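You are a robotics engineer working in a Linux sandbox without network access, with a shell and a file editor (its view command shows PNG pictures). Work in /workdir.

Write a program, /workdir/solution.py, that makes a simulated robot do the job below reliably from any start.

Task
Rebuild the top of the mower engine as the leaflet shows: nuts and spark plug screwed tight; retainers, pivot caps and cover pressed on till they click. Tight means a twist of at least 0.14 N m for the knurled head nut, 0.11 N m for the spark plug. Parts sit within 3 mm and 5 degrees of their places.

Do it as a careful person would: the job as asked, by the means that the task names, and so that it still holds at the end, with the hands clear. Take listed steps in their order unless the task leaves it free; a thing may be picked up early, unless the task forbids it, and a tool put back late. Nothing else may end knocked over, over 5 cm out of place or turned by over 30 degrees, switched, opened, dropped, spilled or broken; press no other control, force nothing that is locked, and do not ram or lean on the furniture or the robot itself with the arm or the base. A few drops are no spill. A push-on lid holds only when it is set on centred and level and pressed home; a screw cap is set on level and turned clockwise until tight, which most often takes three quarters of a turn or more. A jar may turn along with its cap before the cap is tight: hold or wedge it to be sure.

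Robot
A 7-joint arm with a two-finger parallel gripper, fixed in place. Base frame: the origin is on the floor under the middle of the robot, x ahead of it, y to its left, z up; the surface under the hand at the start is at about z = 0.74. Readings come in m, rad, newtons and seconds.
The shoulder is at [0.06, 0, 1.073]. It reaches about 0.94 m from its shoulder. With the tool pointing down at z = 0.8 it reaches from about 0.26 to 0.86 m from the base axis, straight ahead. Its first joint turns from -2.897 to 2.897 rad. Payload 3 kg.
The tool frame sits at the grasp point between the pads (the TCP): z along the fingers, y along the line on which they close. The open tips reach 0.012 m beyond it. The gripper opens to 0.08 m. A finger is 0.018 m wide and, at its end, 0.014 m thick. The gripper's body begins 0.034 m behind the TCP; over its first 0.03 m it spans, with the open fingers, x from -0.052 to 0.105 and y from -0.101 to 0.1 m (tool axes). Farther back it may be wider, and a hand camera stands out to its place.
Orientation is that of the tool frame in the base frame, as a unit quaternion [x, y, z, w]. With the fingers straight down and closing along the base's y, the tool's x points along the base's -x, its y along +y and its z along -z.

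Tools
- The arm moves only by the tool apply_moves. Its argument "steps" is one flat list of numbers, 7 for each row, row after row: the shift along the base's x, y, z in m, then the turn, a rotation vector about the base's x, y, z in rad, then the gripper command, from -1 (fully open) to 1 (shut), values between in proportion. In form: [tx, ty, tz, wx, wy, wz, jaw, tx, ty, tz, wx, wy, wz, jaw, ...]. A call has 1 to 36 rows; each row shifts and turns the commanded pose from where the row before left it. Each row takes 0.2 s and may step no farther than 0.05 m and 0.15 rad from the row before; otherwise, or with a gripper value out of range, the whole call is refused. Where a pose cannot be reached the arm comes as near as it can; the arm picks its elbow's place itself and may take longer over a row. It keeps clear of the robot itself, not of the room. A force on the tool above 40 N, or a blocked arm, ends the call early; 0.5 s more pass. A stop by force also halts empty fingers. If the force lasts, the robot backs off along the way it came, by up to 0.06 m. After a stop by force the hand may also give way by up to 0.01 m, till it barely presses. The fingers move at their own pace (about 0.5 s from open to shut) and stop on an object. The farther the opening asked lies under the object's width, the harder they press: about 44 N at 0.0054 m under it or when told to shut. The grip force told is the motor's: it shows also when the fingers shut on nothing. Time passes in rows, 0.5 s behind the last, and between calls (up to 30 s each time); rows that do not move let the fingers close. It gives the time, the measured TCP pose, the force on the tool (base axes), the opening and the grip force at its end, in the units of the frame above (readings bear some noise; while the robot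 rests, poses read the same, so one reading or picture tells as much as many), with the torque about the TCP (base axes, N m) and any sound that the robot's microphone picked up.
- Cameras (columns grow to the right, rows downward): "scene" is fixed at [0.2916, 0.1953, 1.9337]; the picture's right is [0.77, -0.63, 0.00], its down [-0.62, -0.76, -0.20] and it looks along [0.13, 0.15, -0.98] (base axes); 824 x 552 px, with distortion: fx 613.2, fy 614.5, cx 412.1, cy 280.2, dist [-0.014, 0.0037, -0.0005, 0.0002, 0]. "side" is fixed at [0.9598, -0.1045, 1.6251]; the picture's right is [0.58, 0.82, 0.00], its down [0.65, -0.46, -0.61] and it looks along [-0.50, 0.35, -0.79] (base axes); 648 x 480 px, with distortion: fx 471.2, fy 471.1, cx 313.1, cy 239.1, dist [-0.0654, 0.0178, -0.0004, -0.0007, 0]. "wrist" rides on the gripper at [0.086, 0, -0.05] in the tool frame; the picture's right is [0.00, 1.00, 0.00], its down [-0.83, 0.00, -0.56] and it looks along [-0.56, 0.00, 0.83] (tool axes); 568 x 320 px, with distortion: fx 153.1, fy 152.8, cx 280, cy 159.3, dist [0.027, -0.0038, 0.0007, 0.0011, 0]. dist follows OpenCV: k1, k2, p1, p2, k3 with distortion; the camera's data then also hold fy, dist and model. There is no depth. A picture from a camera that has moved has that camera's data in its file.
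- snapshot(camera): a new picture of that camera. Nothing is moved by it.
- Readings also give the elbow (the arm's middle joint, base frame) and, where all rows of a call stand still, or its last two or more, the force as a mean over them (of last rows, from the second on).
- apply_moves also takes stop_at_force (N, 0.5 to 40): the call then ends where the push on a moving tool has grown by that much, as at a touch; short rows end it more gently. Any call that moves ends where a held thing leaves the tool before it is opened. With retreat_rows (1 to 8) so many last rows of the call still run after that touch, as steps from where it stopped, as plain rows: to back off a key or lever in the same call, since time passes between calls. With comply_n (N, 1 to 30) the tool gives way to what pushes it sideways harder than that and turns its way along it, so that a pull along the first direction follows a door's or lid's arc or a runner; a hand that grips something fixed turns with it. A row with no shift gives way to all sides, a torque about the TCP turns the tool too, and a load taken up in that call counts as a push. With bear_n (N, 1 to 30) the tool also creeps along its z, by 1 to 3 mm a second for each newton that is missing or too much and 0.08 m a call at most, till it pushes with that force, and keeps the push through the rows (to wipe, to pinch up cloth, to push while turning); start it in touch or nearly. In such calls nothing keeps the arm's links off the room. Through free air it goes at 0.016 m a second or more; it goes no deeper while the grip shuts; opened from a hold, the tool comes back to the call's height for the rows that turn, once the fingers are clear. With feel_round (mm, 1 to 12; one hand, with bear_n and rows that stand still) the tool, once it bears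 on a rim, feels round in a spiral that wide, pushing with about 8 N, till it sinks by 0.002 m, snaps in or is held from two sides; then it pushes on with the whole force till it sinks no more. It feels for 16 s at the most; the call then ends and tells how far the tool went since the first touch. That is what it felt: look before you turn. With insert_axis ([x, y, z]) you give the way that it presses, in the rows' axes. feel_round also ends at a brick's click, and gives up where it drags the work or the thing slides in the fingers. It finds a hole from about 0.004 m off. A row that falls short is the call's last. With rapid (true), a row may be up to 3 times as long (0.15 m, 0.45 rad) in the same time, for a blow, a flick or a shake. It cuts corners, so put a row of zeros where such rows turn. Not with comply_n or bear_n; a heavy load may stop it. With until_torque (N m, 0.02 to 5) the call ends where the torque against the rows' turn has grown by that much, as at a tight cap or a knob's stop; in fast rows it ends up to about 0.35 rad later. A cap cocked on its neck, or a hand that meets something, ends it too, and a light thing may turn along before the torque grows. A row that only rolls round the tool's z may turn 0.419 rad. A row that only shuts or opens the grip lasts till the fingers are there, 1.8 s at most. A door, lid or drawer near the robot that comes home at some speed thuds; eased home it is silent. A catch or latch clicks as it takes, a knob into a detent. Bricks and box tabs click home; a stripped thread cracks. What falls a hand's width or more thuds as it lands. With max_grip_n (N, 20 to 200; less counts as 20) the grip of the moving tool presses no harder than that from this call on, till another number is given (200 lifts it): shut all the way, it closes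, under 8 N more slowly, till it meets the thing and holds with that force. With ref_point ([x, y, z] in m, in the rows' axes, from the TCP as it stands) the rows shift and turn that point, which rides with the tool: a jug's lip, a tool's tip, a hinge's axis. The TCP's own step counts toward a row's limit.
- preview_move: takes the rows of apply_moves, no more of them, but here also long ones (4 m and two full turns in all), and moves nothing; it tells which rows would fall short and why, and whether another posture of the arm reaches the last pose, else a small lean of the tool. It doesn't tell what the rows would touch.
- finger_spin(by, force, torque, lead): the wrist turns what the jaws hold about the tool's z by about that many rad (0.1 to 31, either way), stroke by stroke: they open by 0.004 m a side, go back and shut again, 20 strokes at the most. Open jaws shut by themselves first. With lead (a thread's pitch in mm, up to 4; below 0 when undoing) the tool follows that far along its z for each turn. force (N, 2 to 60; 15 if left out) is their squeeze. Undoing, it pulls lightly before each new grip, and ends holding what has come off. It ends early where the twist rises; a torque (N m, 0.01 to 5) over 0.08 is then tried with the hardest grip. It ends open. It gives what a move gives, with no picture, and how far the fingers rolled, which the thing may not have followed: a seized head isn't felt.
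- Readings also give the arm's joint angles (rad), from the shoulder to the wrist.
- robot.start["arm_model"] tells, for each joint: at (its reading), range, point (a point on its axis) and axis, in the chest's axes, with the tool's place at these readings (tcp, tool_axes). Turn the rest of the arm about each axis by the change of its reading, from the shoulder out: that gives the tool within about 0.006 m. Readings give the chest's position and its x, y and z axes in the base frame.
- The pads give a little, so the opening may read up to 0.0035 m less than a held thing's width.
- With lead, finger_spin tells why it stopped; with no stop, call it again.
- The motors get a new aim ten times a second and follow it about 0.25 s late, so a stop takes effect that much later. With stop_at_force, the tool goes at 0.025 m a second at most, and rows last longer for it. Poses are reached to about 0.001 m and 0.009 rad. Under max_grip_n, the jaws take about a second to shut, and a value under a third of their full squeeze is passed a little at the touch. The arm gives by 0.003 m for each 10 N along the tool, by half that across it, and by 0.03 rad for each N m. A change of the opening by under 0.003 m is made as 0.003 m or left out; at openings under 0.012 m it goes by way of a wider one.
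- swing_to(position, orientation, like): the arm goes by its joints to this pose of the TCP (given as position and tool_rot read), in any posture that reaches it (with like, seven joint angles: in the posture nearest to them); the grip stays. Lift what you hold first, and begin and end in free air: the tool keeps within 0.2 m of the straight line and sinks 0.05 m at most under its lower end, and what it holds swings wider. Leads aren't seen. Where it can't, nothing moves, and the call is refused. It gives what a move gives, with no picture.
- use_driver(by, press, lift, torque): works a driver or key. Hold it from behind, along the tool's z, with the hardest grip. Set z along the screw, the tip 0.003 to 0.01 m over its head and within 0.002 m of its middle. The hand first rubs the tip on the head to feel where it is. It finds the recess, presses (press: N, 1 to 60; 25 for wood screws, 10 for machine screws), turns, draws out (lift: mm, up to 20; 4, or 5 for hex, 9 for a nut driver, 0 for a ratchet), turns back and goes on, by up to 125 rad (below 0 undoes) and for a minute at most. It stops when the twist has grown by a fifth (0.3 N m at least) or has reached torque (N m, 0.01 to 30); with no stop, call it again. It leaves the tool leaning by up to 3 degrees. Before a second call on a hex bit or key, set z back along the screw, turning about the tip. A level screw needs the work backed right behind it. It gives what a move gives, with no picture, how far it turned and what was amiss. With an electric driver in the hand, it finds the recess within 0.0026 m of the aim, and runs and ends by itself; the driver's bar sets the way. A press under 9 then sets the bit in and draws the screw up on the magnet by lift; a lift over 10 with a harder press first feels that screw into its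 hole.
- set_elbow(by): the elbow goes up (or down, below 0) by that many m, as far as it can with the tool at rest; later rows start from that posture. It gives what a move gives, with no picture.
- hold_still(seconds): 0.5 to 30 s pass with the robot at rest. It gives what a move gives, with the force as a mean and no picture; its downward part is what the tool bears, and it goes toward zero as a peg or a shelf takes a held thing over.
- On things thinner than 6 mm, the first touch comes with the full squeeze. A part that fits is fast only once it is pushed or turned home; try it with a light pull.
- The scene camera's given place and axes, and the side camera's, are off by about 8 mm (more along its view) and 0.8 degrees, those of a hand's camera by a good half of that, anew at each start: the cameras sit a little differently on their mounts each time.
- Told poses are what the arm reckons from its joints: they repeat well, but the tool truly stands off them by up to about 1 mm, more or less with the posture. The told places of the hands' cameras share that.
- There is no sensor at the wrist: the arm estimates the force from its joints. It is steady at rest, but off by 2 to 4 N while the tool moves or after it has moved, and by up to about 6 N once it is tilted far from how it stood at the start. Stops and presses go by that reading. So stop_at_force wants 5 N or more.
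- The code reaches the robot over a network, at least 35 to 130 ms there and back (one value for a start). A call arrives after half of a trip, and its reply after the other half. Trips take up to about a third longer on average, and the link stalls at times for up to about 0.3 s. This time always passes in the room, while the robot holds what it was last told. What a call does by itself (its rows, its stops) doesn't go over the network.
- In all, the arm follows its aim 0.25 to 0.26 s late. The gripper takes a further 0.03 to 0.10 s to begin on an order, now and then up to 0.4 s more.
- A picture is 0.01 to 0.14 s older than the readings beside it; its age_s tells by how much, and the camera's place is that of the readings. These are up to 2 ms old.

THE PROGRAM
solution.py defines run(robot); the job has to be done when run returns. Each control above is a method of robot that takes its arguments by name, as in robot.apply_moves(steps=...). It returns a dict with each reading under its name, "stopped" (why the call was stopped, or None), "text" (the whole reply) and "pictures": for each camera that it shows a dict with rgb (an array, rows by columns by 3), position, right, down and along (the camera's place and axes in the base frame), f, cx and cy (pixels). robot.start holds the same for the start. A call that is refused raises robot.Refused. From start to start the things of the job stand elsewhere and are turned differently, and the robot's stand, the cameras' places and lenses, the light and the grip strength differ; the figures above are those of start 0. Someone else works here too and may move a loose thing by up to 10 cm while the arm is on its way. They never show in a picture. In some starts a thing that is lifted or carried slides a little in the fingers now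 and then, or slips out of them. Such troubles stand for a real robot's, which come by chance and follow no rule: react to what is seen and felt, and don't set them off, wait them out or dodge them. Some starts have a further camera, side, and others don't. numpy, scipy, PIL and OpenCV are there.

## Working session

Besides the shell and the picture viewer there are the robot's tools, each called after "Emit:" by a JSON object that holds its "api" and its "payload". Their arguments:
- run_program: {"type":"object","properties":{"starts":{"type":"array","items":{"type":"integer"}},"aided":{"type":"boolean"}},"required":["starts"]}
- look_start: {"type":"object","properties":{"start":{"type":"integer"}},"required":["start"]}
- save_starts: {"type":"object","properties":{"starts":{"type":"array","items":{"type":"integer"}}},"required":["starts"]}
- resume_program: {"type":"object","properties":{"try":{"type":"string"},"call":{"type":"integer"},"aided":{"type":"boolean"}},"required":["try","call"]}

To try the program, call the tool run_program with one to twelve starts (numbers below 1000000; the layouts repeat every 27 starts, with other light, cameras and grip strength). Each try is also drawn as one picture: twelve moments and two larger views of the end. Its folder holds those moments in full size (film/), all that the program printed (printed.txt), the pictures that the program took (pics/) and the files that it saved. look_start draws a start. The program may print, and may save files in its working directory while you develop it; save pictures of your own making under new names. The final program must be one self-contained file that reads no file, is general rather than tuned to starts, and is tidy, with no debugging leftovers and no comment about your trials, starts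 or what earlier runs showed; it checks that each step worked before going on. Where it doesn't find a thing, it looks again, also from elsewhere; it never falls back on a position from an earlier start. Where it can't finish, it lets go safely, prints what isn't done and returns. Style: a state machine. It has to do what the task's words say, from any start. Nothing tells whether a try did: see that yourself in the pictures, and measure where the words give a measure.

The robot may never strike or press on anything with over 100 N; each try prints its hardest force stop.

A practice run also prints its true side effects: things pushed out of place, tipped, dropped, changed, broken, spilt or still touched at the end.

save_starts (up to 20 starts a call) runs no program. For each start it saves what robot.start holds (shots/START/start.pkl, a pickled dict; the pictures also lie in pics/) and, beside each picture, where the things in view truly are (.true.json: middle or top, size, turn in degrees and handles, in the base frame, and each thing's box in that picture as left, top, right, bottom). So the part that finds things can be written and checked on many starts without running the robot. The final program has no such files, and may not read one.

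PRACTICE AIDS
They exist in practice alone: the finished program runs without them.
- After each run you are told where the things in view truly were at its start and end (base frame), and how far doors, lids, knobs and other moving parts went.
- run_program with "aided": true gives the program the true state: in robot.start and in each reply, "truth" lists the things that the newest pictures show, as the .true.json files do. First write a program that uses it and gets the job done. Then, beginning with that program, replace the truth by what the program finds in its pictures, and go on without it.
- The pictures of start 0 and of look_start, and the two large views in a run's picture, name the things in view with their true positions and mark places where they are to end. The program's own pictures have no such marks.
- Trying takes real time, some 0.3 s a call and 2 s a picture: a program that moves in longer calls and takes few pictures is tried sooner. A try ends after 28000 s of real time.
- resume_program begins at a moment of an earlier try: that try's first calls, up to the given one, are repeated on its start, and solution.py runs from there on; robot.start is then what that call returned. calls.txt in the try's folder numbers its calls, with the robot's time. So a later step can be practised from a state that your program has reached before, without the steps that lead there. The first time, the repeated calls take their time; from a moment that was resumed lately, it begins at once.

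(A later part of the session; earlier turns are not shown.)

```bash
cd /workdir && cat src/e_parts.py src/f_find.py
```

```text
# ------------------------------------------------------------------------------------------------
# The engine and its parts. Round parts have their origin at the foot of their axis; the block,
# the gasket and the head have it on their top face.
# ------------------------------------------------------------------------------------------------

TABLE_GUESS = 0.74
DECK = 160.0        # the block's top face over the table
STUDS = [(-48, 33), (48, 33), (48, -33), (-48, -33)]
SIDES = (16, -16)   # x of the two valves, rocker posts and push rods
POST_Y, ROD_Y, PLUG_Y = 27, 54, -34
ROD_LENGTH = 126
ROD_SLOTS = (0, 55)     # x of the holder's two holes for the rods
HOLDER_TOP = 24
ROD_END = ((3, ROD_LENGTH - 3), (2.1, ROD_LENGTH - 0.9), (0.8, ROD_LENGTH))


def deck_drawing(eye):
    return np.vstack([frame(-60, 60, -49, 69, 0, 12, 10), circle(0, 0, 0, 18.5, 20, 1)]
                     + [circle(x, ROD_Y, 0, 3.5, 8, 1) for x in SIDES]
                     + [flanks(x, y, 3.7, 8, 40, eye, 4) for x, y in STUDS])


def gasket_drawing(eye):
    holes = np.vstack([circle(0, 0, 0, 33, 24, 0)] + [circle(x, y, 0, 4.4, 8, 0) for x, y in STUDS]
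                      + [circle(x, ROD_Y, 0, 4.2, 6, 0) for x in SIDES])
    holes[:, 3:6] *= -1
    rows = np.vstack([rounded(-60, 60, -49, 69, 0, 12, 10), holes])
    rows[np.sum(rows[:, 3:6] * (eye - rows[:, :3]), 1) > 0, 2] = -1.5
    return rows


def stand_drawing(eye):
    return np.vstack([frame(30, 40, -40, 60, -1.5, 2, 12, -1), frame(-40, -30, -40, 60, -1.5, 2, 12, -1),
                      line((-28, 2, -8.5), (28, 2, -8.5), (0, -1, 0), 8, -1),
                      line((-28, 18, -8.5), (28, 18, -8.5), (0, 1, 0), 8, -1)])


def head_drawing(eye):
    return np.vstack([frame(-60, 60, -49, 67, 0, 12, 8), circle(0, PLUG_Y, 0, 7.2, 14, 1),
                      frame(-29.5, 29.5, -13.5, 67.5, 10, 3, 6)]
                     + [circle(x, y, 0, 4.35, 8, 1) for x, y in STUDS])


def head_holes_drawing(eye):
    return np.vstack([circle(0, PLUG_Y, 0, 7.2, 20, 1)] + [circle(x, ROD_Y, 0, 3.7, 16, 1) for x in SIDES])


def silhouette(*bodies, spacing=3.0, marks=()):
    return lambda eye: np.vstack([outline(bodies, eye, spacing), *marks])


rod_top_drawing = silhouette(turned((3, ROD_LENGTH - 20), *ROD_END), spacing=2)


def past_rod_drawing(eye):
    """Edges that would show if the rod went on beyond its top."""
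    return flanks(0, 0, 3, ROD_LENGTH + 2, ROD_LENGTH + 10, eye, 4)


def rod_tip_drawing(eye):
    arc = np.linspace(0, 1.4, 5)
    rows = outline([turned((3, 70), *zip(3 * np.cos(arc), 3 - 3 * np.sin(arc)))], eye, 0.7)
    return rows[(rows[:, 2] < 3.5) | (rows[:, 2] < 40) & (np.arange(len(rows)) % 6 == 0)]


def whole_rod_drawing(eye, sign=0, hidden=0):
    """With more weight on the ends; hidden is the length that is left out at the foot."""
    rows = outline([turned(*ROD_END, *[(radius, ROD_LENGTH - z) for radius, z in ROD_END])], eye, 0.7, sign)
    ends = abs(rows[:, 2] - ROD_LENGTH / 2) > ROD_LENGTH / 2 - 3
    return rows[(ends | (np.arange(len(rows)) % 6 == 0)) & (rows[:, 2] > hidden - 1)]


def nut_drawing(eye):
    holes = [circle(0, 0, z, 4.2, 12, 1) for z, side in ((17.3, 1), (0.3, -1)) if side * unit(eye - z * UP)[2] > 0.2]
    return np.vstack([outline([turned((10, 0), (10, 2.6)), turned((8.8, 2.6), (8.8, 17))], eye, 3), *holes])


def holder_drawing(eye):
    return np.vstack([frame(-80, 80, -30, 30, HOLDER_TOP, 2, 8), circle(-55, 0, HOLDER_TOP, 7, 16, 1)])


def leaflet_drawing(eye):
    return np.vstack([line((-210, 0, 3), (210, 0, 3), (0, -1, 0), 30, 0)]
                     + [line((x, 10, 17), (x, 75, 130), (np.sign(x), 0, 0), 10, 0) for x in (-216, 216)])


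def upright(radius, bottom, top, x=0, y=0):
    return (x, y, bottom), (x, y, top), radius


def box(x0, x1, y0, y1, z0, z1, corner=0):
    return (x0 + corner, y0 + corner, z0), (x1 - corner, y1 - corner, z1), corner


def at(x=0.0, y=0.0, z=0.0, R=np.eye(3)):
    return Pose(np.array([x, y, z]) * MM, R)


@dataclass(eq=False)
class Kind:
    name: str
    count: int
    drawing: object
    boxes: list             # (low corner, high corner, swelling) of the solids that cover it
    colour: str = ""        # its patch of colour as it lies on the table: half sizes and height
    half: tuple = ()
    level: float = 8.0
    rest: Pose = field(default_factory=at)      # its frame in that of the patch, on the table
    ways: int = 1           # in how many ways round the patch can be read
    righted: "Kind" = None  # if it has fallen over: what it is once it is tipped up by a quarter turn

    @property
    def round(self):
        return len(self.half) == 1

    @property
    def proper(self):
        return self.righted.proper if self.righted else self

    @property
    def core(self):
        """Points round its largest solid, a little inside it."""
        low, high, radius = max(self.boxes, key=lambda b: np.prod(np.subtract(b[1], b[0]) + [2 * b[2], 2 * b[2], 0]))
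        return np.vstack([ring(*corner, max(radius - 1.5, 0), 8) for corner in box_points(low, high)])


BLOCK = Kind("block", 1, deck_drawing,
             [box(-122, 122, -83.5, 107.5, -160, -142), box(-46, 41, -80, 104, -142, -137),
              box(-46, 41, -63, 87, -142, -105), box(-80, 87, -59, 83, -142, -58, 8),
              box(66, 76, -65, 89, -142, -55), box(-88, 94, -16, 40, -128, -72),
              box(-115, 130, -1, 25, -113, -87), box(-62, 62, -52, 72, -58, 0, 10)]
             + [upright(4, 0, 44, x, y) for x, y in STUDS])
LEAFLET = Kind("leaflet", 1, leaflet_drawing,
               [box(-218, 218, 15.2 * k - 3, 190, 26.6 * k, 26.6 * k + 27) for k in range(10)])
HEAD = Kind("head", 1, head_drawing,
            [box(-60, 60, -49, 69, -34, 0, 10), box(-29.5, 29.5, -13.5, 67.5, 0, 10)]
            + [upright(r, z0, z1, x, y) for x in SIDES
               for y, r, z0, z1 in ((POST_Y, 6.4, 0, 30), (POST_Y, 3.75, 30, 46), (0, 4.5, 0, 29))],
            "grey", (60, 59), 34, at(0, -9, 34), 4)
GASKET = Kind("gasket", 1, gasket_drawing, [box(-60, 60, -49, 69, -1.5, 0, 10)],
              "copper", (60, 59), 15, at(0, -10, 15.3), 4)
STAND = Kind("gasket's stand", 1, stand_drawing, [box(-50, 60, -42, 62, -15.3, -1.5)])
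COVER = Kind("cover", 1, silhouette(slab(-33.2, 33.2, -44.4, 44.4, 0, 55, 2), spacing=6),
             [box(-33.2, 33.2, -44.4, 44.4, 0, 55), upright(9, 55, 69)], "black", (33, 44), 45, ways=4)
HOLDER = Kind("rod holder", 1, holder_drawing, [box(-80, 80, -30, 30, 0, HOLDER_TOP)],
              "pale", (80, 30), HOLDER_TOP, ways=2)
ROD = Kind("push rod", 2, silhouette(turned((3, 25), *ROD_END), spacing=2), [upright(3, 0, ROD_LENGTH)])
ROCKER_BODY = np.vstack([box_points((-x, -y, 0), (x, y, z)) for x, y, z in (
    (8, 10, 9), (7.7, 20, 7), (7.4, 29.4, 4.2), (6.2, 32, 3.4), (3.6, 33, 3))])
ROCKER = Kind("rocker", 2, silhouette(ROCKER_BODY, spacing=4),
              [box(-8, 8, -33, 33, 0, 10)], "black", (8, 33))
PLUG = Kind("spark plug", 1,
            silhouette(turned((6.5, 0), (6.5, 12)), turned((9, 12), (9, 17)), turned((10.8, 17), (10.8, 32)),
                       turned((6.7, 32), (5.7, 62)), turned((3, 62), (3, 70))),
            [upright(6.5, 0, 12), upright(11.5, 12, 32), upright(6.7, 32, 70)],
            "grey", (8, 33), 10, at(0, 35, 10, turn([1, 0, 0], 90 * DEG)), 2)
NUT = Kind("nut", 4, nut_drawing, [upright(10, 0, 18)], "brass", (9.5,))
SPRING = Kind("spring", 2, silhouette(turned((8.6, 0), (9.6, 1), (9.6, 19), (8.6, 20))),
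              [upright(10, 0, 20)], "blue", (10,))
RETAINER = Kind("retainer", 2, silhouette(turned((9.8, 0), (10.1, 8)), marks=[circle(0, 0, 8, 3, 10, 1)]),
                [upright(10, 0, 8)], "grey", (10.5,))
CAP = Kind("pivot cap", 2, silhouette(turned((5.8, 0), (5.8, 6.2)),
                                      turned((7.2, 6.2), (7.2, 14), (6.5, 14.8)), spacing=2.5),
           [upright(7.3, 0, 15.5)], "red", (7.3,))
LOOSE = (HEAD, GASKET, COVER, ROCKER, PLUG, NUT, SPRING, CAP, RETAINER)


def lying(kind, half, height, middle, tilt=90, yaw=0):
    """The kind on its side, with its top toward the patch's -y."""
    R = turn([1, 0, 0], tilt * DEG) @ turn(UP, yaw * DEG)
    return replace(kind, half=half, rest=at(z=height, R=R) @ at(z=-middle), righted=kind)


def upside_down(kind, height):
    """The lying kind, tipped over once more."""
    R = turn([1, 0, 0], 180 * DEG) @ turn(UP, 90 * DEG * (not kind.proper.round))
    return replace(kind, half=kind.proper.half[::-1], rest=at(z=height, R=R), righted=kind)


LYING_NUT = lying(NUT, (9, 9), 9.4, 9, 94)
LYING_CAP = lying(CAP, (7, 7.5), 7.2, 8.5)
LYING_ROCKER = lying(ROCKER, (33, 5), 8, 5, yaw=90)
FALLEN = (LYING_NUT, LYING_CAP, LYING_ROCKER, lying(SPRING, (9.6, 10), 9.6, 10),
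          upside_down(LYING_NUT, 17.3), upside_down(LYING_CAP, 14.8), upside_down(LYING_ROCKER, 9))
LYING_ROD = replace(lying(ROD, (3, 63), 3, 63), drawing=whole_rod_drawing, colour="black")


@dataclass(eq=False)
class Thing:
    kind: Kind
    pose: Pose

    @property
    def solids(self):
        return [Solid(self.pose, *shape) for shape in self.kind.boxes]

    @property
    def patch(self):
        return self.pose @ self.kind.rest.inverse()


def solids_of(things):
    return [solid for thing in things for solid in thing.solids]


# ------------------------------------------------------------------------------------------------
# Finding things
# ------------------------------------------------------------------------------------------------

def find_deck(view, table):
    """The pose of the block's top face, known by the dark disc of its piston, or None."""
    sheet = Sheet([view], np.r_[view.camera.p[:2], table + DECK * MM], 460, 2.0)
    light = sheet.blend(lambda v: v.tint[..., 2])
    radius = np.linalg.norm(sheet.offsets(45), axis=-1)
    disc = radius < 46
    pattern = np.interp(radius, [17, 20, 31, 35], [-1.0, -0.55, -0.55, 0.0])
    pattern = np.float32((pattern - pattern[disc].mean()) * disc)
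    mean, seen = sheet.mean(light, disc)
    spread = np.maximum(sheet.mean(light ** 2, disc)[0] - mean ** 2, 0) + 1e-3
    score = cv2.filter2D(light, -1, pattern) / np.sqrt(spread * np.sum(pattern ** 2) * disc.sum())
    score *= (seen > 0.99) & (sheet.mean(sheet.share("grey", "black"), disc)[0] > 0.8)
    if score.max() < 0.6:
        return None
    middle = sheet.point(*np.unravel_index(score.argmax(), score.shape))
    poses = [Pose.flat(*middle, yaw * DEG) for yaw in range(0, 360, 3)]
    rows = np.vstack([frame(-60, 60, -49, 69, 0, 12, 10)] + [circle(x, ROD_Y, 0, 3.5, 8, 1) for x in SIDES])
    found = fit([view], deck_drawing, poses[np.argmax(contrast(view, poses, rows))], FLAT_ANY_HEIGHT)
    return found.pose if found.match > 0.5 else None


def aim_at_deck(view, deck):
    """The Fit whose mount makes the room's camera see the deck where it is known to be."""
    view.mount = np.zeros(6)
    poses = [deck.shifted(shift * MM) for shift in lattice(*[np.arange(-45, 46, 1.5)] * 2, (0,), 0)[:, :3]]
    seen = poses[np.argmax(contrast(view, poses, deck_drawing(deck.local(view.camera.p))))]
    view.mount[3:] = np.cross(*unit(view.told.local([seen.p, deck.p])))
    return fit([view], deck_drawing, deck, np.zeros(6), (2, 1.5, 1.5), calibrate=True)


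class Table:
    """The table's top within reach: all but stretches without wood that are wider than any part."""

    def __init__(self, views, deck, shoulder):
        self.top = deck(z=-DECK)[2]
        self.sheet = Sheet(views, deck(z=-DECK), 800, 4.0, Thing(BLOCK, deck).solids)
        bare = self.sheet.share("wood", "shade", "pale") < 0.5
        wide = ndimage.distance_transform_edt(bare, self.sheet.step) > 75
        self.inland = np.minimum(ndimage.distance_transform_edt(~wide, self.sheet.step) - 75,
                                 980 - np.linalg.norm((self.sheet.points - shoulder)[..., :2], axis=-1) / MM)

    def margin(self, points):
        """How far (mm) the points lie inside the table's top."""
        return self.sheet.read(self.inland, points, -1)


def find_leaflet(table, deck):
    """The leaflet on its stand, known by the long edge between its paper and the table, or None."""
    sheet = table.sheet
    allowed = np.all(abs(deck.local(sheet.points) - [0, 175, -DECK]) < [550, 275, 1], -1)
    paper, wood = sheet.share("grey", "black"), sheet.share("wood", "shade", "pale")
    offsets, found = sheet.offsets(250), []
    for yaw in deck.yaw + np.arange(-45, 46, 2) * DEG:
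        x, y, _ = np.moveaxis(offsets @ turn(UP, yaw), -1, 0)
        score = (allowed * sheet.mean(paper, (abs(x) < 212) & (abs(y - 16) < 12))[0]
                 * sheet.mean(wood, (abs(x) < 216) & (abs(y + 12) < 8))[0]
                 * (1 + sheet.mean(wood, (abs(abs(x) - 232) < 10) & (abs(y - 6) < 10))[0]) / 2)
        found.append((score.max(), Pose(sheet.point(*np.unravel_index(score.argmax(), score.shape)),
                                        turn(UP, yaw))))
    score, pose = max(found, key=lambda pair: pair[0])
    return Thing(LEAFLET, fit(sheet.views, leaflet_drawing, pose, FLAT).pose) if score > 0.55 else None


def patches(sheet, kind, table):
    """(score, pose on the table) where a patch of the kind's colour and shape stands out."""
    own, wood = sheet.share(kind.colour), sheet.share("wood", "shade", "pale")
    allowed = table.margin(sheet.points) > 8
    margin = 2 + 0.1 * min(kind.half)
    offsets = sheet.offsets(np.linalg.norm(kind.half) + 3 * margin + 6)
    best, best_yaw = np.zeros_like(own), np.zeros_like(own)
    for yaw in [0] if kind.round else np.arange(0, np.pi, min(12 * DEG, 8 / max(kind.half))):
        local = abs(offsets @ turn(UP, yaw))[..., :2]
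        out = np.linalg.norm(local, axis=-1) - kind.half if kind.round else (local - kind.half).max(-1)
        inner, outer = (out < -margin / 2) & (out > -22), (out > margin) & (out < 2 * margin + 4)
        inside, seen = sheet.mean(own, inner)
        score = ((inside - sheet.mean(own, outer)[0]) * (seen > 0.5) * allowed
                 * np.interp(sheet.mean(wood, outer)[0], [0.4, 0.72], [0, 1]))
        best_yaw[score > best] = yaw
        best = np.maximum(best, score)
    for _ in range(kind.count + 2):
        cell = np.unravel_index(best.argmax(), best.shape)
        if best[cell] > 0.35:
            yield best[cell], Pose.flat(*sheet.point(*cell)[:2], table.top, best_yaw[cell])
        cv2.circle(best, (int(cell[1]), int(cell[0])), int(max(*kind.half, 16) / sheet.step), 0, -1)


def nearest_views(views, point, hiding, count):
    """The closest few views that have the point in sight."""
    clear = [view for view in views
             if view.sample(view.clear_of(hiding), view.pixels(point[None]))[0] > 0.99]
    return sorted(clear, key=lambda view: np.linalg.norm(view.camera.p - point))[:count]


def find_things(views, wanted, known, table, middle, half):
    """Things lying on the table round middle, beside the known ones; wanted has counts by kind."""
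    found = []
    for kind, count in wanted.items():
        hiding = solids_of(known + found)
        sheet = Sheet(views, np.r_[middle[:2], table.top + kind.level * MM], half,
                      2.5 if min(kind.half) < 12 else 5.0, hiding)
        rated = []
        for score, patch in patches(sheet, kind, table):
            pose = patch @ kind.rest
            near = nearest_views(views, patch(z=kind.level), hiding, 3)
            if near and not kind.round:
                best = pinpoint(near, Thing(kind, pose), 16 if kind is PLUG else 6)
                score, pose = score * min(best.match / 0.7, 1), best.pose
            rated.append((score, Thing(kind, pose)))
        rated.sort(key=lambda pair: -pair[0])
        found += [thing for score, thing in rated[:count] if score > 0.4]
    return found


def colour_share(view, thing):
    """How much of what shows inside the thing's outline has the thing's colour."""
    mask = np.zeros_like(view.open)
    view.paint(mask, thing.pose.points(thing.kind.core), 1.0)
    mask *= view.open
    colours = ("grey", "black") if thing.kind is PLUG else (thing.kind.colour,)
    return np.sum(mask * view.coloured(*colours)) / (mask.sum() + 1)


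def pinpoint(views, thing, reach=8, ways=None):
    """The best fit of the thing's drawing within reach (mm) of where it is thought to be."""
    kind, ways, fits = thing.kind, ways or thing.kind.ways, []
    small = min(kind.half) < 12
    shifts = lattice(*[np.arange(-reach, reach + 1, 1.0 if kind.round else 2.0)] * 2, (0,), 0)[:, :3]
    slews = np.arange(-reach - 4, reach + 5, 4) * DEG if small and not kind.round else [0]
    for way in range(ways):
        patch = thing.patch.moved(yaw=2 * np.pi * way / ways)
        slewed = [patch.moved(yaw=slew) @ kind.rest for slew in slews]
        poses = [pose.shifted(shift * MM) for pose in slewed for shift in shifts]
        score = sum(contrast(view, poses, kind.drawing((patch @ kind.rest).local(view.camera.p)), kind.colour)
                    for view in views)
        found = fit(views, kind.drawing, poses[np.argmax(score)], ROUND if kind.round else FLAT,
                    (3, 2, 1.5) if small else (6, 4, 3, 2, 1.5))
        fits.append((found.match + score.max() / len(views) + 0.04 * (way == 0), found))
    return max(fits, key=lambda pair: pair[0])[1]


def pinpoint_rod(view, pose):
    """The fit of a rod that stands loosely in its holder; one picture tells only where its top is."""
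    across = unit(np.cross(view.camera.p - pose.p, UP))
    poses = [Pose(pose.p + foot * across * MM, turn(np.cross(UP, top - foot * across), 1 / ROD_LENGTH) @ pose.R)
             for foot in np.arange(-6, 7, 2) for top in lattice(*[np.arange(-12, 12.1, 1.5)] * 2, (0,), 0)[:, :3]]
    eye = pose.local(view.camera.p)
    score = contrast(view, poses, ROD.drawing(eye)) + (contrast(view, poses, rod_top_drawing(eye))
                                                       - contrast(view, poses, past_rod_drawing(eye))) / 2
    found = fit([view], ROD.drawing, poses[np.argmax(score)], (0.002, 0.002, 0, 0.03, 0.03, 0), (3, 2, 1.5))
    return replace(found, pose=Pose(found.pose(z=ROD_LENGTH), pose.R).moved(z=-ROD_LENGTH))


def thin_lines(view):
    """How much each pixel looks like a thin line of steel, and the rays to the ends of such lines."""
    steel = cv2.GaussianBlur(view.tint @ np.float32([0, 1, -0.6]), (0, 0), 0.7)
    ridge = np.minimum(cv2.morphologyEx(steel, cv2.MORPH_TOPHAT, np.ones((9, 9))) / 0.3, 1) * view.open
    lines = cv2.HoughLinesP(np.uint8(ridge > 0.5), 1, DEG, 18, minLineLength=18, maxLineGap=3)
    return ridge, np.zeros((0, 2, 3)) if lines is None else view.rays(lines).reshape(-1, 2, 3)


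def rod_guesses(views, known, table):
    """Yields further rods, the likeliest first, that would account for thin lines in several pictures."""
    views = [view.without(solids_of(thing for thing in known if thing.kind is not HOLDER)) for view in views]
    lines, ends = {view: thin_lines(view) for view in views}, np.zeros((0, 2, 3))
    for a, b in itertools.permutations(views, 2):
        rays, planes = lines[a][1], np.cross(lines[b][1][:, 0], lines[b][1][:, 1])
        depths = planes @ (b.camera.p - a.camera.p) / (rays @ planes.T + 1e-12)
        pairs = (a.camera.p + rays[:, None] * np.moveaxis(depths, 2, 1)[..., None]).reshape(-1, 2, 3)
        pairs = pairs[(abs(np.linalg.norm(pairs[:, 1] - pairs[:, 0], axis=1) / MM - 100) < 38)
                      & (abs((pairs[..., 2] - table.top) / MM - 75) < 82).all(1)]
        ends = np.vstack([ends, pairs, pairs[:, ::-1]])[:30000]
    if not len(ends):
        return
    points = ends[:, :1] + unit(ends[:, 1:] - ends[:, :1]) * np.linspace(0, ROD_LENGTH, 21)[:, None] * MM
    pixels = {view: view.pixels(points) for view in views}
    score = (sum(view.sample(lines[view][0], pixels[view]).mean(1) for view in views)
             / (sum(view.sample(view.open, pixels[view]).mean(1) for view in views) + 1))
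    rods = solids_of(thing for thing in known if thing.kind.proper is ROD)
    score *= np.maximum(*(room(rods, points[:, [k]], np.zeros(1)) for k in (5, 15))) > 8
    score *= table.margin(points[:, 10]) > 0
    while score.max() > 0.42:
        best = points[score.argmax()]
        note("rod guess", score=score.max())
        yield rod_between(*sorted(best[[0, -1]], key=lambda end: end[2]))
        score[np.linalg.norm(points[:, 10] - best[10], axis=1) < 60 * MM] = 0


def rod_between(low, high):
    """The rod, standing or lying, that has these ends."""
    axis = unit(high - low)
    across = unit(np.cross(UP, axis) + [1e-9, 0, 0])
    return Thing(ROD if axis[2] > 0.75 else LYING_ROD, Pose(low, np.c_[across, np.cross(axis, across), axis]))


def fit_rod(views, rod, freedom):
    """The fit of a rod, which may show lighter or darker than what is behind it."""
    drawings = [partial(whole_rod_drawing, sign=sign, hidden=25 * (rod.kind is ROD)) for sign in (0, 1)]
    poses = [rod.pose.moved(x, 0, z) for x in np.arange(-6, 7, 1.5) for z in np.arange(-21, 22, 1.5)]
    eyes = {view: rod.pose.local(view.camera.p) for view in views}
    score = sum(contrast(view, poses, drawings[0](eye)) - contrast(view, poses, past_rod_drawing(eye)) / 2
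                for view, eye in eyes.items())
    return max((fit(views, drawing, poses[np.argmax(score)], freedom, (4, 3, 2, 1.5, 1.5)) for drawing in drawings),
               key=lambda found: found.match)


def recognise(views, thing):
    """(kind, pose) that tell whether the thing stands as it should, or how it has fallen."""
    proper, rated = thing.kind.proper, []
    for kind in [proper] + [kind for kind in FALLEN if kind.proper is proper]:
        found = pinpoint(views, Thing(kind, thing.patch @ kind.rest), 12, 1 if kind.round else 12)
        note("form", kind.name, tilt=kind.rest.tilt / DEG, match=found.match, seen=found.seen)
        rated.append((found.match + 0.06 * (kind is proper), kind, found.pose))
    return max(rated, key=lambda entry: entry[0])[1:]
```

```bash
cd /workdir && cat src/d_fit.py; python tmp/ms.py cover 055 056 061 | cut -c1-600; cat tmp/v.py; cat dev/lib.py | head -80
```

```text
# ------------------------------------------------------------------------------------------------
# Fitting a drawing to pictures. A drawing is a function of the eye's place in the part's frame. It
# gives rows of point, outward direction, tangent and sign (+1: lighter outside, 0: any contrast).
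# ------------------------------------------------------------------------------------------------

def edge_rows(points, outward, tangent, sign):
    points = np.atleast_2d(points)
    return np.column_stack([points, np.broadcast_to(outward, points.shape),
                            np.broadcast_to(tangent, points.shape), np.full(len(points), sign)])


def ring(x, y, z, radius, count=24):
    angle = np.arange(count) * 2 * np.pi / count
    return np.c_[x + radius * np.cos(angle), y + radius * np.sin(angle), np.full(count, z)]


def circle(x, y, z, radius, count, sign):
    outward = ring(0, 0, 0, 1, count)
    return edge_rows(ring(x, y, z, radius, count), outward, np.cross(UP, outward), sign)


def line(a, b, outward, count, sign):
    share = (np.arange(count)[:, None] + 0.5) / count
    return edge_rows(a + share * np.subtract(b, a), outward, unit(np.subtract(b, a)), sign)


def frame(x0, x1, y0, y1, z, corner, count, sign=0):
    """The straight parts of a rectangle's outline."""
    return np.vstack([line((x0 + corner, y0, z), (x1 - corner, y0, z), (0, -1, 0), count, sign),
                      line((x0 + corner, y1, z), (x1 - corner, y1, z), (0, 1, 0), count, sign),
                      line((x0, y0 + corner, z), (x0, y1 - corner, z), (-1, 0, 0), count, sign),
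                      line((x1, y0 + corner, z), (x1, y1 - corner, z), (1, 0, 0), count, sign)])


def rounded(x0, x1, y0, y1, z, corner, count):
    """A rectangle's whole outline with its round corners."""
    arcs = circle(0, 0, z, corner, 16, 0)[np.arange(16) % 4 > 0]
    arcs[:, :2] += np.where(arcs[:, :2] > 0, [x1 - corner, y1 - corner], [x0 + corner, y0 + corner])
    return np.vstack([frame(x0, x1, y0, y1, z, corner, count), arcs])


def flanks(x, y, radius, bottom, top, eye, count):
    """The two side edges of an upright cylinder."""
    toward = np.arctan2(eye[1] - y, eye[0] - x)
    spread = np.arccos(min(radius / np.hypot(eye[0] - x, eye[1] - y), 0.99))
    return np.vstack([line((x, y, bottom) + radius * out, (x, y, top) + radius * out, out, count, 0)
                      for out in (heading(toward - spread), heading(toward + spread))])


def turned(*profile):
    """Points on a solid of revolution round z, from (radius, z) pairs."""
    return np.vstack([ring(0, 0, z, radius) for radius, z in profile])


def slab(x0, x1, y0, y1, z0, z1, corner):
    """Points on a box with rounded upright edges."""
    return np.vstack([ring(x, y, z, corner, 16) for x in (x0 + corner, x1 - corner)
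                      for y in (y0 + corner, y1 - corner) for z in (z0, z1)])


def outline(bodies, eye, spacing, sign=0):
    """The silhouette of a union of convex bodies, each given as points."""
    ahead = unit(np.vstack(bodies).mean(0) - eye)
    across = unit(np.cross(ahead, np.eye(3)[np.argmin(abs(ahead))]))
    basis = np.c_[across, np.cross(ahead, across)]

    def flat(points):
        return np.float32(1000 * ((points - eye) @ basis) / ((points - eye) @ ahead)[:, None])

    hulls = [body[cv2.convexHull(flat(body), returnPoints=False)[:, 0]] for body in bodies]
    rows = []
    for hull in hulls:
        steps = np.roll(hull, -1, 0) - hull
        ends = np.cumsum(np.linalg.norm(np.cross(steps, unit(hull - eye)), axis=1)) + 1e-9
        along = np.arange(spacing / 2, ends[-1], spacing)
        k = np.searchsorted(ends, along)
        points = hull[k] + steps[k] * (1 - (ends[k] - along) / np.diff(ends, prepend=0)[k])[:, None]
        outward = unit(np.cross(steps[k], points - eye))
        outward *= np.sign(np.sum(outward * (points - hull.mean(0)), 1))[:, None]
        free = np.ones(len(points), bool)
        for other in (flat(h) for h in hulls if h is not hull):
            free &= [cv2.pointPolygonTest(other, tuple(map(float, q)), False) < 0
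                     for q in flat(points + 0.5 * outward)]
        rows.append(edge_rows(points, outward, unit(steps[k]), sign)[free])
    return np.vstack(rows)


def edge_normals(view, pose, rows, camera=None):
    """Each row's pixel and the outward direction of its edge in the picture."""
    at, out, along = view.pixels(pose.points(np.stack(
        [rows[:, :3], rows[:, :3] + 0.1 * rows[:, 3:6], rows[:, :3] + 0.1 * rows[:, 6:9]])), camera)
    normal = unit((along - at)[:, ::-1] * [-1, 1])
    return at, normal * np.sign(np.sum((out - at) * normal, 1))[:, None]


def edge_strength(change, sign):
    return np.where(sign == 0, np.linalg.norm(change, axis=-1) / 1.73, change.mean(-1) * sign)


def find_edges(view, pose, rows, reach, camera):
    """The strongest edge within reach (pixels) of each row: pixel, normal and weight."""
    at, normal = edge_normals(view, pose, rows, camera)
    offsets = np.arange(-reach - 1.5, reach + 1.51, 0.25)
    probes = at[:, None] + offsets[:, None] * normal[:, None]
    profile = view.sample(view.rgb, probes)
    slope = ndimage.gaussian_filter1d(profile, 1.8, axis=1, order=1)[:, 5:-5] * 4
    strength = edge_strength(slope, rows[:, 9:]) * 100 / (profile.mean((1, 2))[:, None] + 30)
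    k = np.argmax(strength * (1 - 0.3 * (offsets[5:-5] / reach) ** 2), 1)
    k = np.clip(k, 1, strength.shape[1] - 2)
    a, b, c = (strength[np.arange(len(k)), k + i] for i in (-1, 0, 1))
    shift = offsets[5:-5][k] + 0.25 * np.clip(0.5 * (a - c) / np.minimum(a - 2 * b + c, -1e-6), -2, 2)
    seen = view.sample(view.open, probes[:, [5, len(offsets) // 2, -6]]).min(1) > 0.99
    found = seen & (b > 2) & (b > 0.97 * np.maximum(a, c))
    return at + normal * shift[:, None], normal, found * np.minimum(b / 9, 1), seen


def contrast(view, poses, rows, colour=""):
    """How well the picture shows the drawing's edges, and its colour inside them, at many poses."""
    sides = np.stack([rows[:, :3] - rows[:, 3:6] * 2, rows[:, :3] + rows[:, 3:6] * 2])
    at = view.pixels(np.array([pose.points(sides) for pose in poses]))
    inner, outer = np.moveaxis(view.sample(view.rgb, at), 1, 0)
    own = view.sample(view.coloured(colour), at)
    strength = edge_strength(outer - inner, rows[:, 9]) / ((outer + inner).mean(-1) / 2 + 30)
    return np.mean((np.clip(strength / 0.2, -0.5, 1) + own[:, 0] - own[:, 1])
                   * view.sample(view.open, at).min(1), 1)


FLAT = (0.02, 0.02, 0, 0, 0, 0.3)
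FLAT_ANY_HEIGHT = (0.02, 0.02, 0.02, 0, 0, 0.3)
FREE = (0.02, 0.02, 0.02, 0.2, 0.2, 0.3)
ROUND = (0.02, 0.02, 0, 0, 0, 0)
WIDE_SEARCH = (11, 8, 6, 4, 3, 2, 1.5)


@dataclass(eq=False)
class Fit:
    pose: Pose
    match: float    # share of the edges in sight that lie where the drawing has them
    seen: float     # share of the drawing that is in sight
    mount: np.ndarray


def fit(views, drawing, pose, freedom, reaches=(5, 3, 2, 1.5), axes=np.eye(3), calibrate=False):
    """Moves pose till the drawing lies on the pictures' edges.

    freedom is how far it is expected to shift along and turn about the given axes (0: not at
    all). With calibrate the offset of the camera on its mount is found along with it.
    """
    count = len(views)
    spread = np.r_[freedom, np.full(6, 0.01 * calibrate), np.tile(np.repeat([3e-4, 6e-4], 3), count)]
    spread = np.maximum(spread, 1e-8)
    x = np.zeros(len(spread))

    def placed(x):
        return Pose(pose.p + axes @ x[:3], turn(axes @ x[3:6], 1) @ pose.R)

    def camera(x, i):
        offset = views[i].mount + x[6:12] + x[12 + 6 * i:18 + 6 * i]
        return views[i].told @ Pose(offset[:3], turn(offset[3:], 1))

    def misses(x, i):
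        at, normal = edges[i][:2]
        return np.sum((views[i].pixels(placed(x).points(rows[i][:, :3]), camera(x, i)) - at) * normal, 1)

    for reach in reaches:
        rows = [drawing(placed(x).local(view.camera.p)) for view in views]
        edges = [find_edges(view, placed(x), rows[i], reach, camera(x, i))
                 for i, view in enumerate(views)]
        slopes = []
        for i in range(count):
            here, slope = misses(x, i), np.zeros((len(rows[i]), len(x)))
            for j in np.flatnonzero(spread[:6] > 1e-8).tolist() + list(range(6, 12)):
                slope[:, j] = (misses(x + 1e-6 * np.eye(len(x))[j], i) - here) / 1e-6
            slope[:, 12 + 6 * i:18 + 6 * i] = slope[:, 6:12]
            slopes.append(slope)
        slope, trust = np.vstack(slopes), np.concatenate([e[2] for e in edges])
        miss = np.concatenate([misses(x, i) for i in range(count)])
        for width in np.array([1, 0.7, 0.5, 0.35, 0.35]) * reach:
            weight = trust / (1 + (miss / width) ** 2) ** 2 / 0.35 ** 2
            step = -np.linalg.solve(slope.T @ (slope * weight[:, None]) + np.diag(spread ** -2.0),
                                    slope.T @ (weight * miss) + x / spread ** 2)
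            x, miss = x + step, miss + slope @ step
    seen = np.concatenate([e[3] for e in edges])
    return Fit(placed(x), np.sum((abs(miss) < 0.7) & (trust > 0)) / max(seen.sum(), 1), seen.mean(),
               views[0].mount + x[6:12])


055_15 1083 g66.8 h0.85 L10.8 L10.8 F10.2(0.20,-2.9) TROUBLE
055_15 1092 g66.8 h0.78 L10.3 L10.5 F9.7(0.96,-2.7) TROUBLE
055_15 1099 g66.8 h0.68 L9.9 L9.9 F-1.50(-0.09,1.16)c P-1.50c i0.79
055_18 1281 g66.8 h0.71 L11.1 L10.9 F-0.10(0.93,0.18)c P-0.10c i0.96
055_19 982 g67.0 h0.72 L10.9 L10.7 F-0.60(-0.72,0.37)c P-0.60c i0.90
055_20 1076 g66.9 h0.97 L11.0 L10.8 F0.20(-1.41,-0.31)c P0.20c i0.88
055_22 1261 g67.0 h0.72 L10.9 L10.7 F-0.50(-1.13,1.15)c P-0.50c i0.94
055_24 1053 g66.8 h0.70 L10.9 L10.9 F-0.10(-2.4,0.53)c P-0.10c i0.81
055_4 1180 g67.1 h0.80 L10.7 L11.5 F-0.80(-0.82,-0.94)c P-0.80c i0.94
056_16 1090 g67.0 h0.97 L10.9 L11.0 F1.20(-1.30,-0.34) P-0.30c i0.98
056_17 1083 g67.1 h0.71 L1.30 P-0.10c i0.90
056_23 1009 g67.0 h0.68 L9.6 L1.50 P-0.30c i0.82
056_25 1272 g66.7 h0.85 L1.00 P-0.20c i0.83
056_26 1034 g66.9 h0.80 L10.9 L10.8 F1.50(-0.05,0.10) P0.10c i0.87
056_54 1039 g66.9 h0.76 L10.8 L10.7 F1.10(1.35,0.86) P-0.10c i0.92
056_55 1091 g67.0 h0.78 L1.20 P-0.10c i0.75
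056_56 1136 g66.8 h0.93 L11.2 L10.1 F1.20(-1.78,-0.29) P-0.20c i0.88
056_60 1102 g67.0 h0.65 L10.9 L10.9 F1.50(2.1,-0.99) P-0.20c i0.84
056_61 1023 g67.0 h0.66 L9.8 L10.5 F1.00(0.29,-0.38) P-0.30c i0.82
056_62 1099 g67.0 h0.71 L10.9 L10.1 F1.30(-1.61,-0.79) P-0.10c i0.65
056_72 1131 g67.0 h0.78 L10.5 L10.9 F1.30(0.76,0.17) P0.00c i0.94
061_100 1004 g67.1 h0.88 L10.9 L1.10 P-0.20c i0.92
061_101 1108 g66.8 h0.75 SL1.86/0.76 L11.1 L10.3 F1.30(-1.40,-0.25) P0.00c i0.82
061_84 1065 g67.0 h0.70 L1.40 P-0.30c i0.73
061_85 1116 g66.9 h0.83 L10.8 L10.4 F1.70(-2.4,0.64) P-0.10c i0.87
061_86 1064 g67.0 h0.77 L1.30 P0.00c i0.92
061_90 984 g67.0 h0.82 L1.40 P0.00c i0.88
061_91 1053 g67.0 h0.78 L1.70 P0.20c i0.92
061_92 1653 g66.8 h0.85 L10.9 L10.7 F1.40(0.78,0.45) P-0.30c i0.90
061_93 1339 g67.0 h0.76 L9.9 L10.4 F1.10(0.40,0.76) P0.00c i0.88
061_94 1183 g66.9 h0.78 L11.0 L11.3 F1.20(1.43,-0.21) P-0.30c i0.94
061_95 1271 g67.0 TROUBLE
061_95 1489 g67.4 h0.32 SL8.5/0.60 L31.1 L31.1 F27.8(1.30,3.8) TROUBLE
061_95 1498 g67.4 h0.49 SL3.1/0.58 L27.9 L27.7 F27.8(1.22,-3.7) TROUBLE
061_96 1146 g67.0 h0.90 L10.9 L1.10 P-0.10c i0.94
import sys; sys.path.insert(0,'/workdir/dev')
from lib import *
# usage: v.py run:idx ...
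ims=[]; cache={}
for a in sys.argv[1:]:
    run,idx=a.split(':')
    V=cache.setdefault(run,None) or shots(run); cache[run]=V
    for i in idx.split(','):
        v=V[int(i)]; ims.append(label(full(v,k=1.16),f'{run} v{i} c{v.call} {v.tag[:40]}',s=.45))
grid(ims,2)
import glob,os,sys,pickle
sys.path.insert(0,'/workdir/dev')
_src=''.join(open(f).read() for f in sorted(glob.glob('/workdir/src/*.py')))
open('/workdir/tmp/_all.py','w').write(_src)
exec(compile(_src,'/workdir/tmp/_all.py','exec'))
from u import load,truth,grid
def handof(r): return Pose(r['position'],Rotation.from_quat(r['tool_rot']).as_matrix())
def u8(a): return np.clip(a,0,255).astype(np.uint8)
def label(im,t,xy=(4,16),c=(255,255,0),s=.55): cv2.putText(im,str(t),tuple(int(v) for v in xy),0,s,c,1,cv2.LINE_AA); return im
from rec import views as rawviews
def getviews(run,tag=None,mount=None):
    return [View(p,mount,handof(r),r['finger_gap']*1000) for t,r,p in rawviews(run) if tag is None or t==tag]
def overlay(v,drawing,pose,half=90,size=400,c=(0,0,0)):
    cw=pose(*c); eye=v.camera.p; d=np.linalg.norm(cw-eye); az=(cw-eye)/d; ax=unit(v.camera.R[:,0]-az*(az@v.camera.R[:,0])); ay=np.cross(az,ax)
    a=(np.arange(size)-(size-1)/2)*2*half*MM/size; U,W=np.meshgrid(a,a)
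    im=u8(cv2.remap(v.rgb,v.pixels(cw+U[...,None]*ax+W[...,None]*ay).astype(np.float32),None,cv2.INTER_CUBIC))
    if drawing:
        X=pose.points(drawing(pose.local(eye))[:,:3])-eye
        for q in np.stack([X@ax,X@ay],1)/(X@az)[:,None]*d*size/2/(half*MM)+(size-1)/2: cv2.circle(im,tuple(int(t*16) for t in q),14,(0,255,0),-1,cv2.LINE_AA,4)
    return im
SURVEY={}
for _d in sorted(glob.glob('/workdir/runs/03[789]_*')+glob.glob('/workdir/runs/040_*')):
    _s=int(_d.split('start')[1])
    if _s not in (30,40,41): SURVEY[_s%27]=os.path.basename(_d)
def alltruth(L):
    T={}
    for s in (L,L+27):
        if os.path.exists(f'/workdir/shots/{s}'):
            for t in truth(s): T[(t['name'],tuple(np.round(t['centre'],2)))]=t
    return list(T.values())
def calib(L):
    p,R,m=pickle.load(open('/workdir/tmp/cal.pkl','rb'))[L]; return Pose(p,R),m
def survey(L,tags=('survey','over')):
    deck,m=calib(L); return deck,[v for t in tags for v in getviews(SURVEY[L],t,m)]
def plane(deck,x0,x1,y0,y1,z,step):
    X,Y=np.meshgrid(np.arange(x0,x1,step),np.arange(y1,y0,-step)); return deck.points(np.stack([X,Y,X*0+z],-1))
def things(L):
    K={k.name:k for k in (BLOCK,LEAFLET,HOLDER)+LOOSE}
    return [Thing(K[n],Pose(p,R)) for n,p,R in pickle.load(open(f'/workdir/tmp/things{L}.pkl','rb'))]
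import devkit
devkit.G=globals(); note=devkit.note; checkpoint=lambda job:None
KINDS={k.name:k for k in list(globals().values()) if isinstance(k,Kind) and not k.righted}
def rundir(run): return sorted(glob.glob(f'/workdir/runs/{run}*'))[-1]
def loadjob(run,call):
    f=sorted(glob.glob(rundir(run)+'/ck/%04d_*'%call))[0]; return pickle.load(open(f,'rb'))
def shots(run):
    out=[]
    for t,r,p in rawviews(run):
        c=r['ctx']; v=View(p,c and c['mount'],handof(r),r['finger_gap']*1000); v.tag=t; v.call=r['call']; v.truth=r['truth']
        v.step=v.load=None
        if c:
            v.deck=c['deck'] and Pose(*c['deck']); v.load=c['load'] and Thing(KINDS[c['load'][0]],Pose(*c['load'][1:])); v.step=STEPS[-c['step']] if c['step'] else None
            v.things=[Thing(KINDS[n],Pose(a,b)) for n,a,b,m in c['things']]; v.mounted=[t for t,e in zip(v.things,c['things']) if e[3]]
        out.append(v)
    return out
def full(v,drawing=None,pose=None,k=2.5):
    im=cv2.resize(u8(v.rgb),None,fx=k,fy=k,interpolation=cv2.INTER_CUBIC)
    if drawing:
        for q in v.pixels(pose.points(drawing(pose.local(v.camera.p))[:,:3])): cv2.circle(im,tuple(int(t*16) for t in (q+.5)*k-.5),20,(0,255,0),-1,cv2.LINE_AA,4)
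    return im
```

```bash
cd /workdir && cat src/c_view.py | sed -n 1,165p
```

```text
# ------------------------------------------------------------------------------------------------
# Pictures
# ------------------------------------------------------------------------------------------------

class View:
    """One picture with its lens and place. mount is the camera's offset from its told place."""

    def __init__(self, picture, mount=None, hand=None, gap=80.0):
        self.rgb = np.asarray(picture["rgb"], np.float32)
        self.height, self.width = self.rgb.shape[:2]
        self.focal = np.array([picture["f"], picture.get("fy", picture["f"])])
        self.centre = np.array([picture["cx"], picture["cy"]])
        self.lens = np.array(picture.get("dist", np.zeros(5)), float)
        axes = np.transpose([picture[k] for k in ("right", "down", "along")])
        self.told = Pose(picture["position"], Rotation.from_matrix(axes).as_matrix())
        self.mount = np.zeros(6) if mount is None else mount
        self.hand, self.gap = hand, gap
        self.widest = 1.08 * np.linalg.norm([self.width, self.height] / self.focal) / 2
        self.cache = {}

    @property
    def camera(self):
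        return self.told @ Pose(self.mount[:3], turn(self.mount[3:], 1))

    def pixels(self, points, camera=None):
        """Where the points show; those outside the lens's field go far off the picture."""
        d = (camera or self.camera).local(points)
        xy = d[..., :2] / np.maximum(d[..., 2:], 1e-3)
        r = np.sum(xy * xy, -1, keepdims=True)
        outside = r > self.widest ** 2
        r = np.minimum(r, self.widest ** 2)
        k1, k2, p1, p2, k3 = self.lens
        bent = (xy * (1 + r * (k1 + r * (k2 + r * k3)) + 2 * xy[..., :1] * p2 + 2 * xy[..., 1:] * p1)
                + r * [p2, p1])
        return np.where(outside, xy / np.maximum(1, abs(xy).max(-1, keepdims=True) / 20), bent) * self.focal + self.centre

    def rays(self, pixels):
        matrix = np.array([[self.focal[0], 0, self.centre[0]], [0, self.focal[1], self.centre[1]],
                           [0, 0, 1]])
        xy = cv2.undistortPoints(np.asarray(pixels, float).reshape(-1, 1, 2), matrix, self.lens)
        return unit(np.c_[xy[:, 0], np.ones(len(xy))] @ self.camera.R.T)

    def on_plane(self, pixels, z):
        rays, eye = self.rays(pixels), self.camera.p
        return eye + rays * ((z - eye[2]) / np.minimum(rays[:, 2:], -1e-3))

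    def sample(self, image, pixels, border=0.0):
        at = np.asarray(pixels, np.float32)
        flat = at.reshape(-1, at.shape[-2] if at.ndim > 2 else 1, 2)
        got = cv2.remap(image, flat, None, cv2.INTER_LINEAR, borderValue=(border,) * 4)
        return got.reshape(at.shape[:-1] + image.shape[2:])

    def paint(self, mask, points, value=0.0, grow=0):
        """Fills the outline of a convex set of points."""
        a, b = np.triu_indices(len(points), 1)
        share = np.linspace(0, 1, 9)[:, None, None]
        points = (points[a] * share + points[b] * (1 - share)).reshape(-1, 3)
        points = points[self.camera.local(points)[:, 2] > 5]
        if len(points) > 2:
            hull = cv2.convexHull(np.int32(self.pixels(points) * 16))
            cv2.fillConvexPoly(mask, hull, value, shift=4)
            if grow:
                cv2.polylines(mask, [hull], True, value, 2 * grow, shift=4)

    @property
    def open(self):
        """1 where the picture shows the room, 0 at its border and on the robot's own fingers."""
        if "open" not in self.cache:
            mask = np.zeros((self.height, self.width), np.float32)
            mask[3:-3, 3:-3] = 1
            if self.hand is not None:
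                for side, piece in itertools.product((-1, 1), FINGER_OUTLINE):
                    corners = (piece + [0, self.gap / 2, 0]) * [1, side, 1]
                    self.paint(mask, self.hand.points(corners), grow=1)
                mask[int(self.pixels(self.hand(24, 0, -34))[1]) - 6:] = 0
            self.cache["open"] = mask
        return self.cache["open"]

    @property
    def tint(self):
        """Redness, blueness and lightness as logarithms, zero for the table's wood."""
        if "tint" not in self.cache:
            r, g, b = np.moveaxis(np.log(self.rgb + 6), 2, 0)
            tint = np.dstack([r - g, b - g, (r + g) / 2])
            wood = (tint[..., 0] > 0.12) & (tint[..., 0] < 0.35) & (tint[..., 1] < -0.33)
            base = np.median(tint[wood], axis=0) if wood.mean() > 0.02 else (0.22, -0.43, 5.1)
            self.cache["tint"] = (tint - base).astype(np.float32)
        return self.cache["tint"]

    def coloured(self, *names):
        """1 where the nearest of the COLOURS is one of these."""
        if "colour" not in self.cache:
            self.cache["colour"] = np.argmin([np.sum(((self.tint - tint) * [1, 1, 0.3]) ** 2, -1)
                                              for tint in COLOURS.values()], 0)
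        return np.float32([name in names for name in COLOURS])[self.cache["colour"]]

    def clear_of(self, solids):
        """Like open, but also 0 where one of the solids stands in the way."""
        mask = self.open.copy()
        for solid in solids:
            self.paint(mask, solid.corners(), grow=1)
        return mask

    def without(self, solids):
        """The same picture, with what these solids cover left out."""
        view = copy(self)
        view.cache = dict(self.cache, open=self.clear_of(solids))
        return view


COLOURS = {"wood": (0, 0, 0), "shade": (0.02, -0.02, -0.6), "pale": (-0.04, 0.16, 0.05),
           "grey": (-0.2, 0.36, 0), "black": (-0.16, 0.35, -1.2), "blue": (-0.32, 0.72, -1.1),
           "brass": (0.08, -0.5, -0.3), "copper": (0.36, -0.2, -0.35), "red": (0.5, 0.06, -0.45)}


FINGER_OUTLINE = [box_points((-9.5, 0, -7), (9.5, 14.5, 12.5)),
                  np.vstack([box_points((-10, 7, -7), (10, 15, -6)),
                             box_points((-11, 12, -36), (11, 28, -34))])]


class Sheet:
    """A square grid of points on a level plane, on which pictures are laid out from above."""

    def __init__(self, views, middle, half, step, hiding=()):
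        self.views, self.middle, self.step = views, np.array(middle, float), step
        self.size = 2 * int(half / step) + 1
        self.points = self.point(*np.indices((self.size, self.size)))
        self.layers = []
        for view in views:
            pixels = view.pixels(self.points)
            distance = np.linalg.norm(self.points - view.camera.p, axis=-1)
            steep = (view.camera.p[2] - self.middle[2]) / distance
            weight = view.sample(view.clear_of(hiding), pixels) * (steep > 0.4) / distance ** 3
            self.layers.append((view, pixels, np.float32(weight)))
        self.weight = sum(weight for _, _, weight in self.layers)
        self.seen = np.float32(self.weight > 0)

    def point(self, i, j):
        offset = np.stack(np.broadcast_arrays(i - self.size // 2, j - self.size // 2, 0), -1)
        return self.middle + offset * self.step * MM

    def read(self, image, points, beyond):
        """The values that an image on the grid has at these points."""
        cells = (np.asarray(points) - self.middle)[..., :2] / MM / self.step + self.size // 2
        return ndimage.map_coordinates(image, np.moveaxis(cells, -1, 0), order=1, cval=beyond)

    def blend(self, image_of):
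        return sum(view.sample(image_of(view), pixels) * weight
                   for view, pixels, weight in self.layers) / (self.weight + 1e-9)

    def share(self, *colours):
        return self.blend(lambda view: view.coloured(*colours))

    def mean(self, image, stencil):
        """The mean of the image under the stencil at each cell, and how much of it is in sight."""
        stencil = np.float32(stencil) / np.sum(stencil)
        seen = cv2.filter2D(self.seen, -1, stencil, borderType=cv2.BORDER_CONSTANT)
        return cv2.filter2D(image, -1, stencil, borderType=cv2.BORDER_CONSTANT) / (seen + 1e-3), seen

    def offsets(self, reach):
        """Offsets (mm) of the cells of a stencil from its middle."""
        cells = np.arange(-int(reach / self.step) - 1, int(reach / self.step) + 2) * self.step
        return np.stack(np.meshgrid(cells, cells, [0.0], indexing="ij"), -1)[:, :, 0]
```

```bash
cd /workdir && grep -h "sight cover" runs/05[56]_*/notes.txt runs/061_*/notes.txt | grep -o "match=[0-9.]*" | sort | uniq -c | tr '\n' ' '; python tmp/v.py 061_start95:118,119,129,130,150,160,165,175; ls -t tmp/*.png | head -1
```

```text
      1 match=0.35       2 match=0.37       1 match=0.43       1 match=0.47       1 match=0.48       1 match=0.49       1 match=0.51       2 match=0.54       1 match=0.55       1 match=0.57       1 match=0.60       1 match=0.61       1 match=0.63       1 match=0.65       2 match=0.67       1 match=0.73       1 match=0.74       1 match=0.75       1 match=0.76       1 match=0.77       1 match=0.81       2 match=0.84       1 match=0.86       1 match=0.87       2 match=0.88       3 match=0.90       1 match=0.91       7 match=0.92       1 match=0.93       4 match=0.94      12 match=0.96       1 match=0.97      11 match=0.98      31 match=1.00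 tmp/a.png
```

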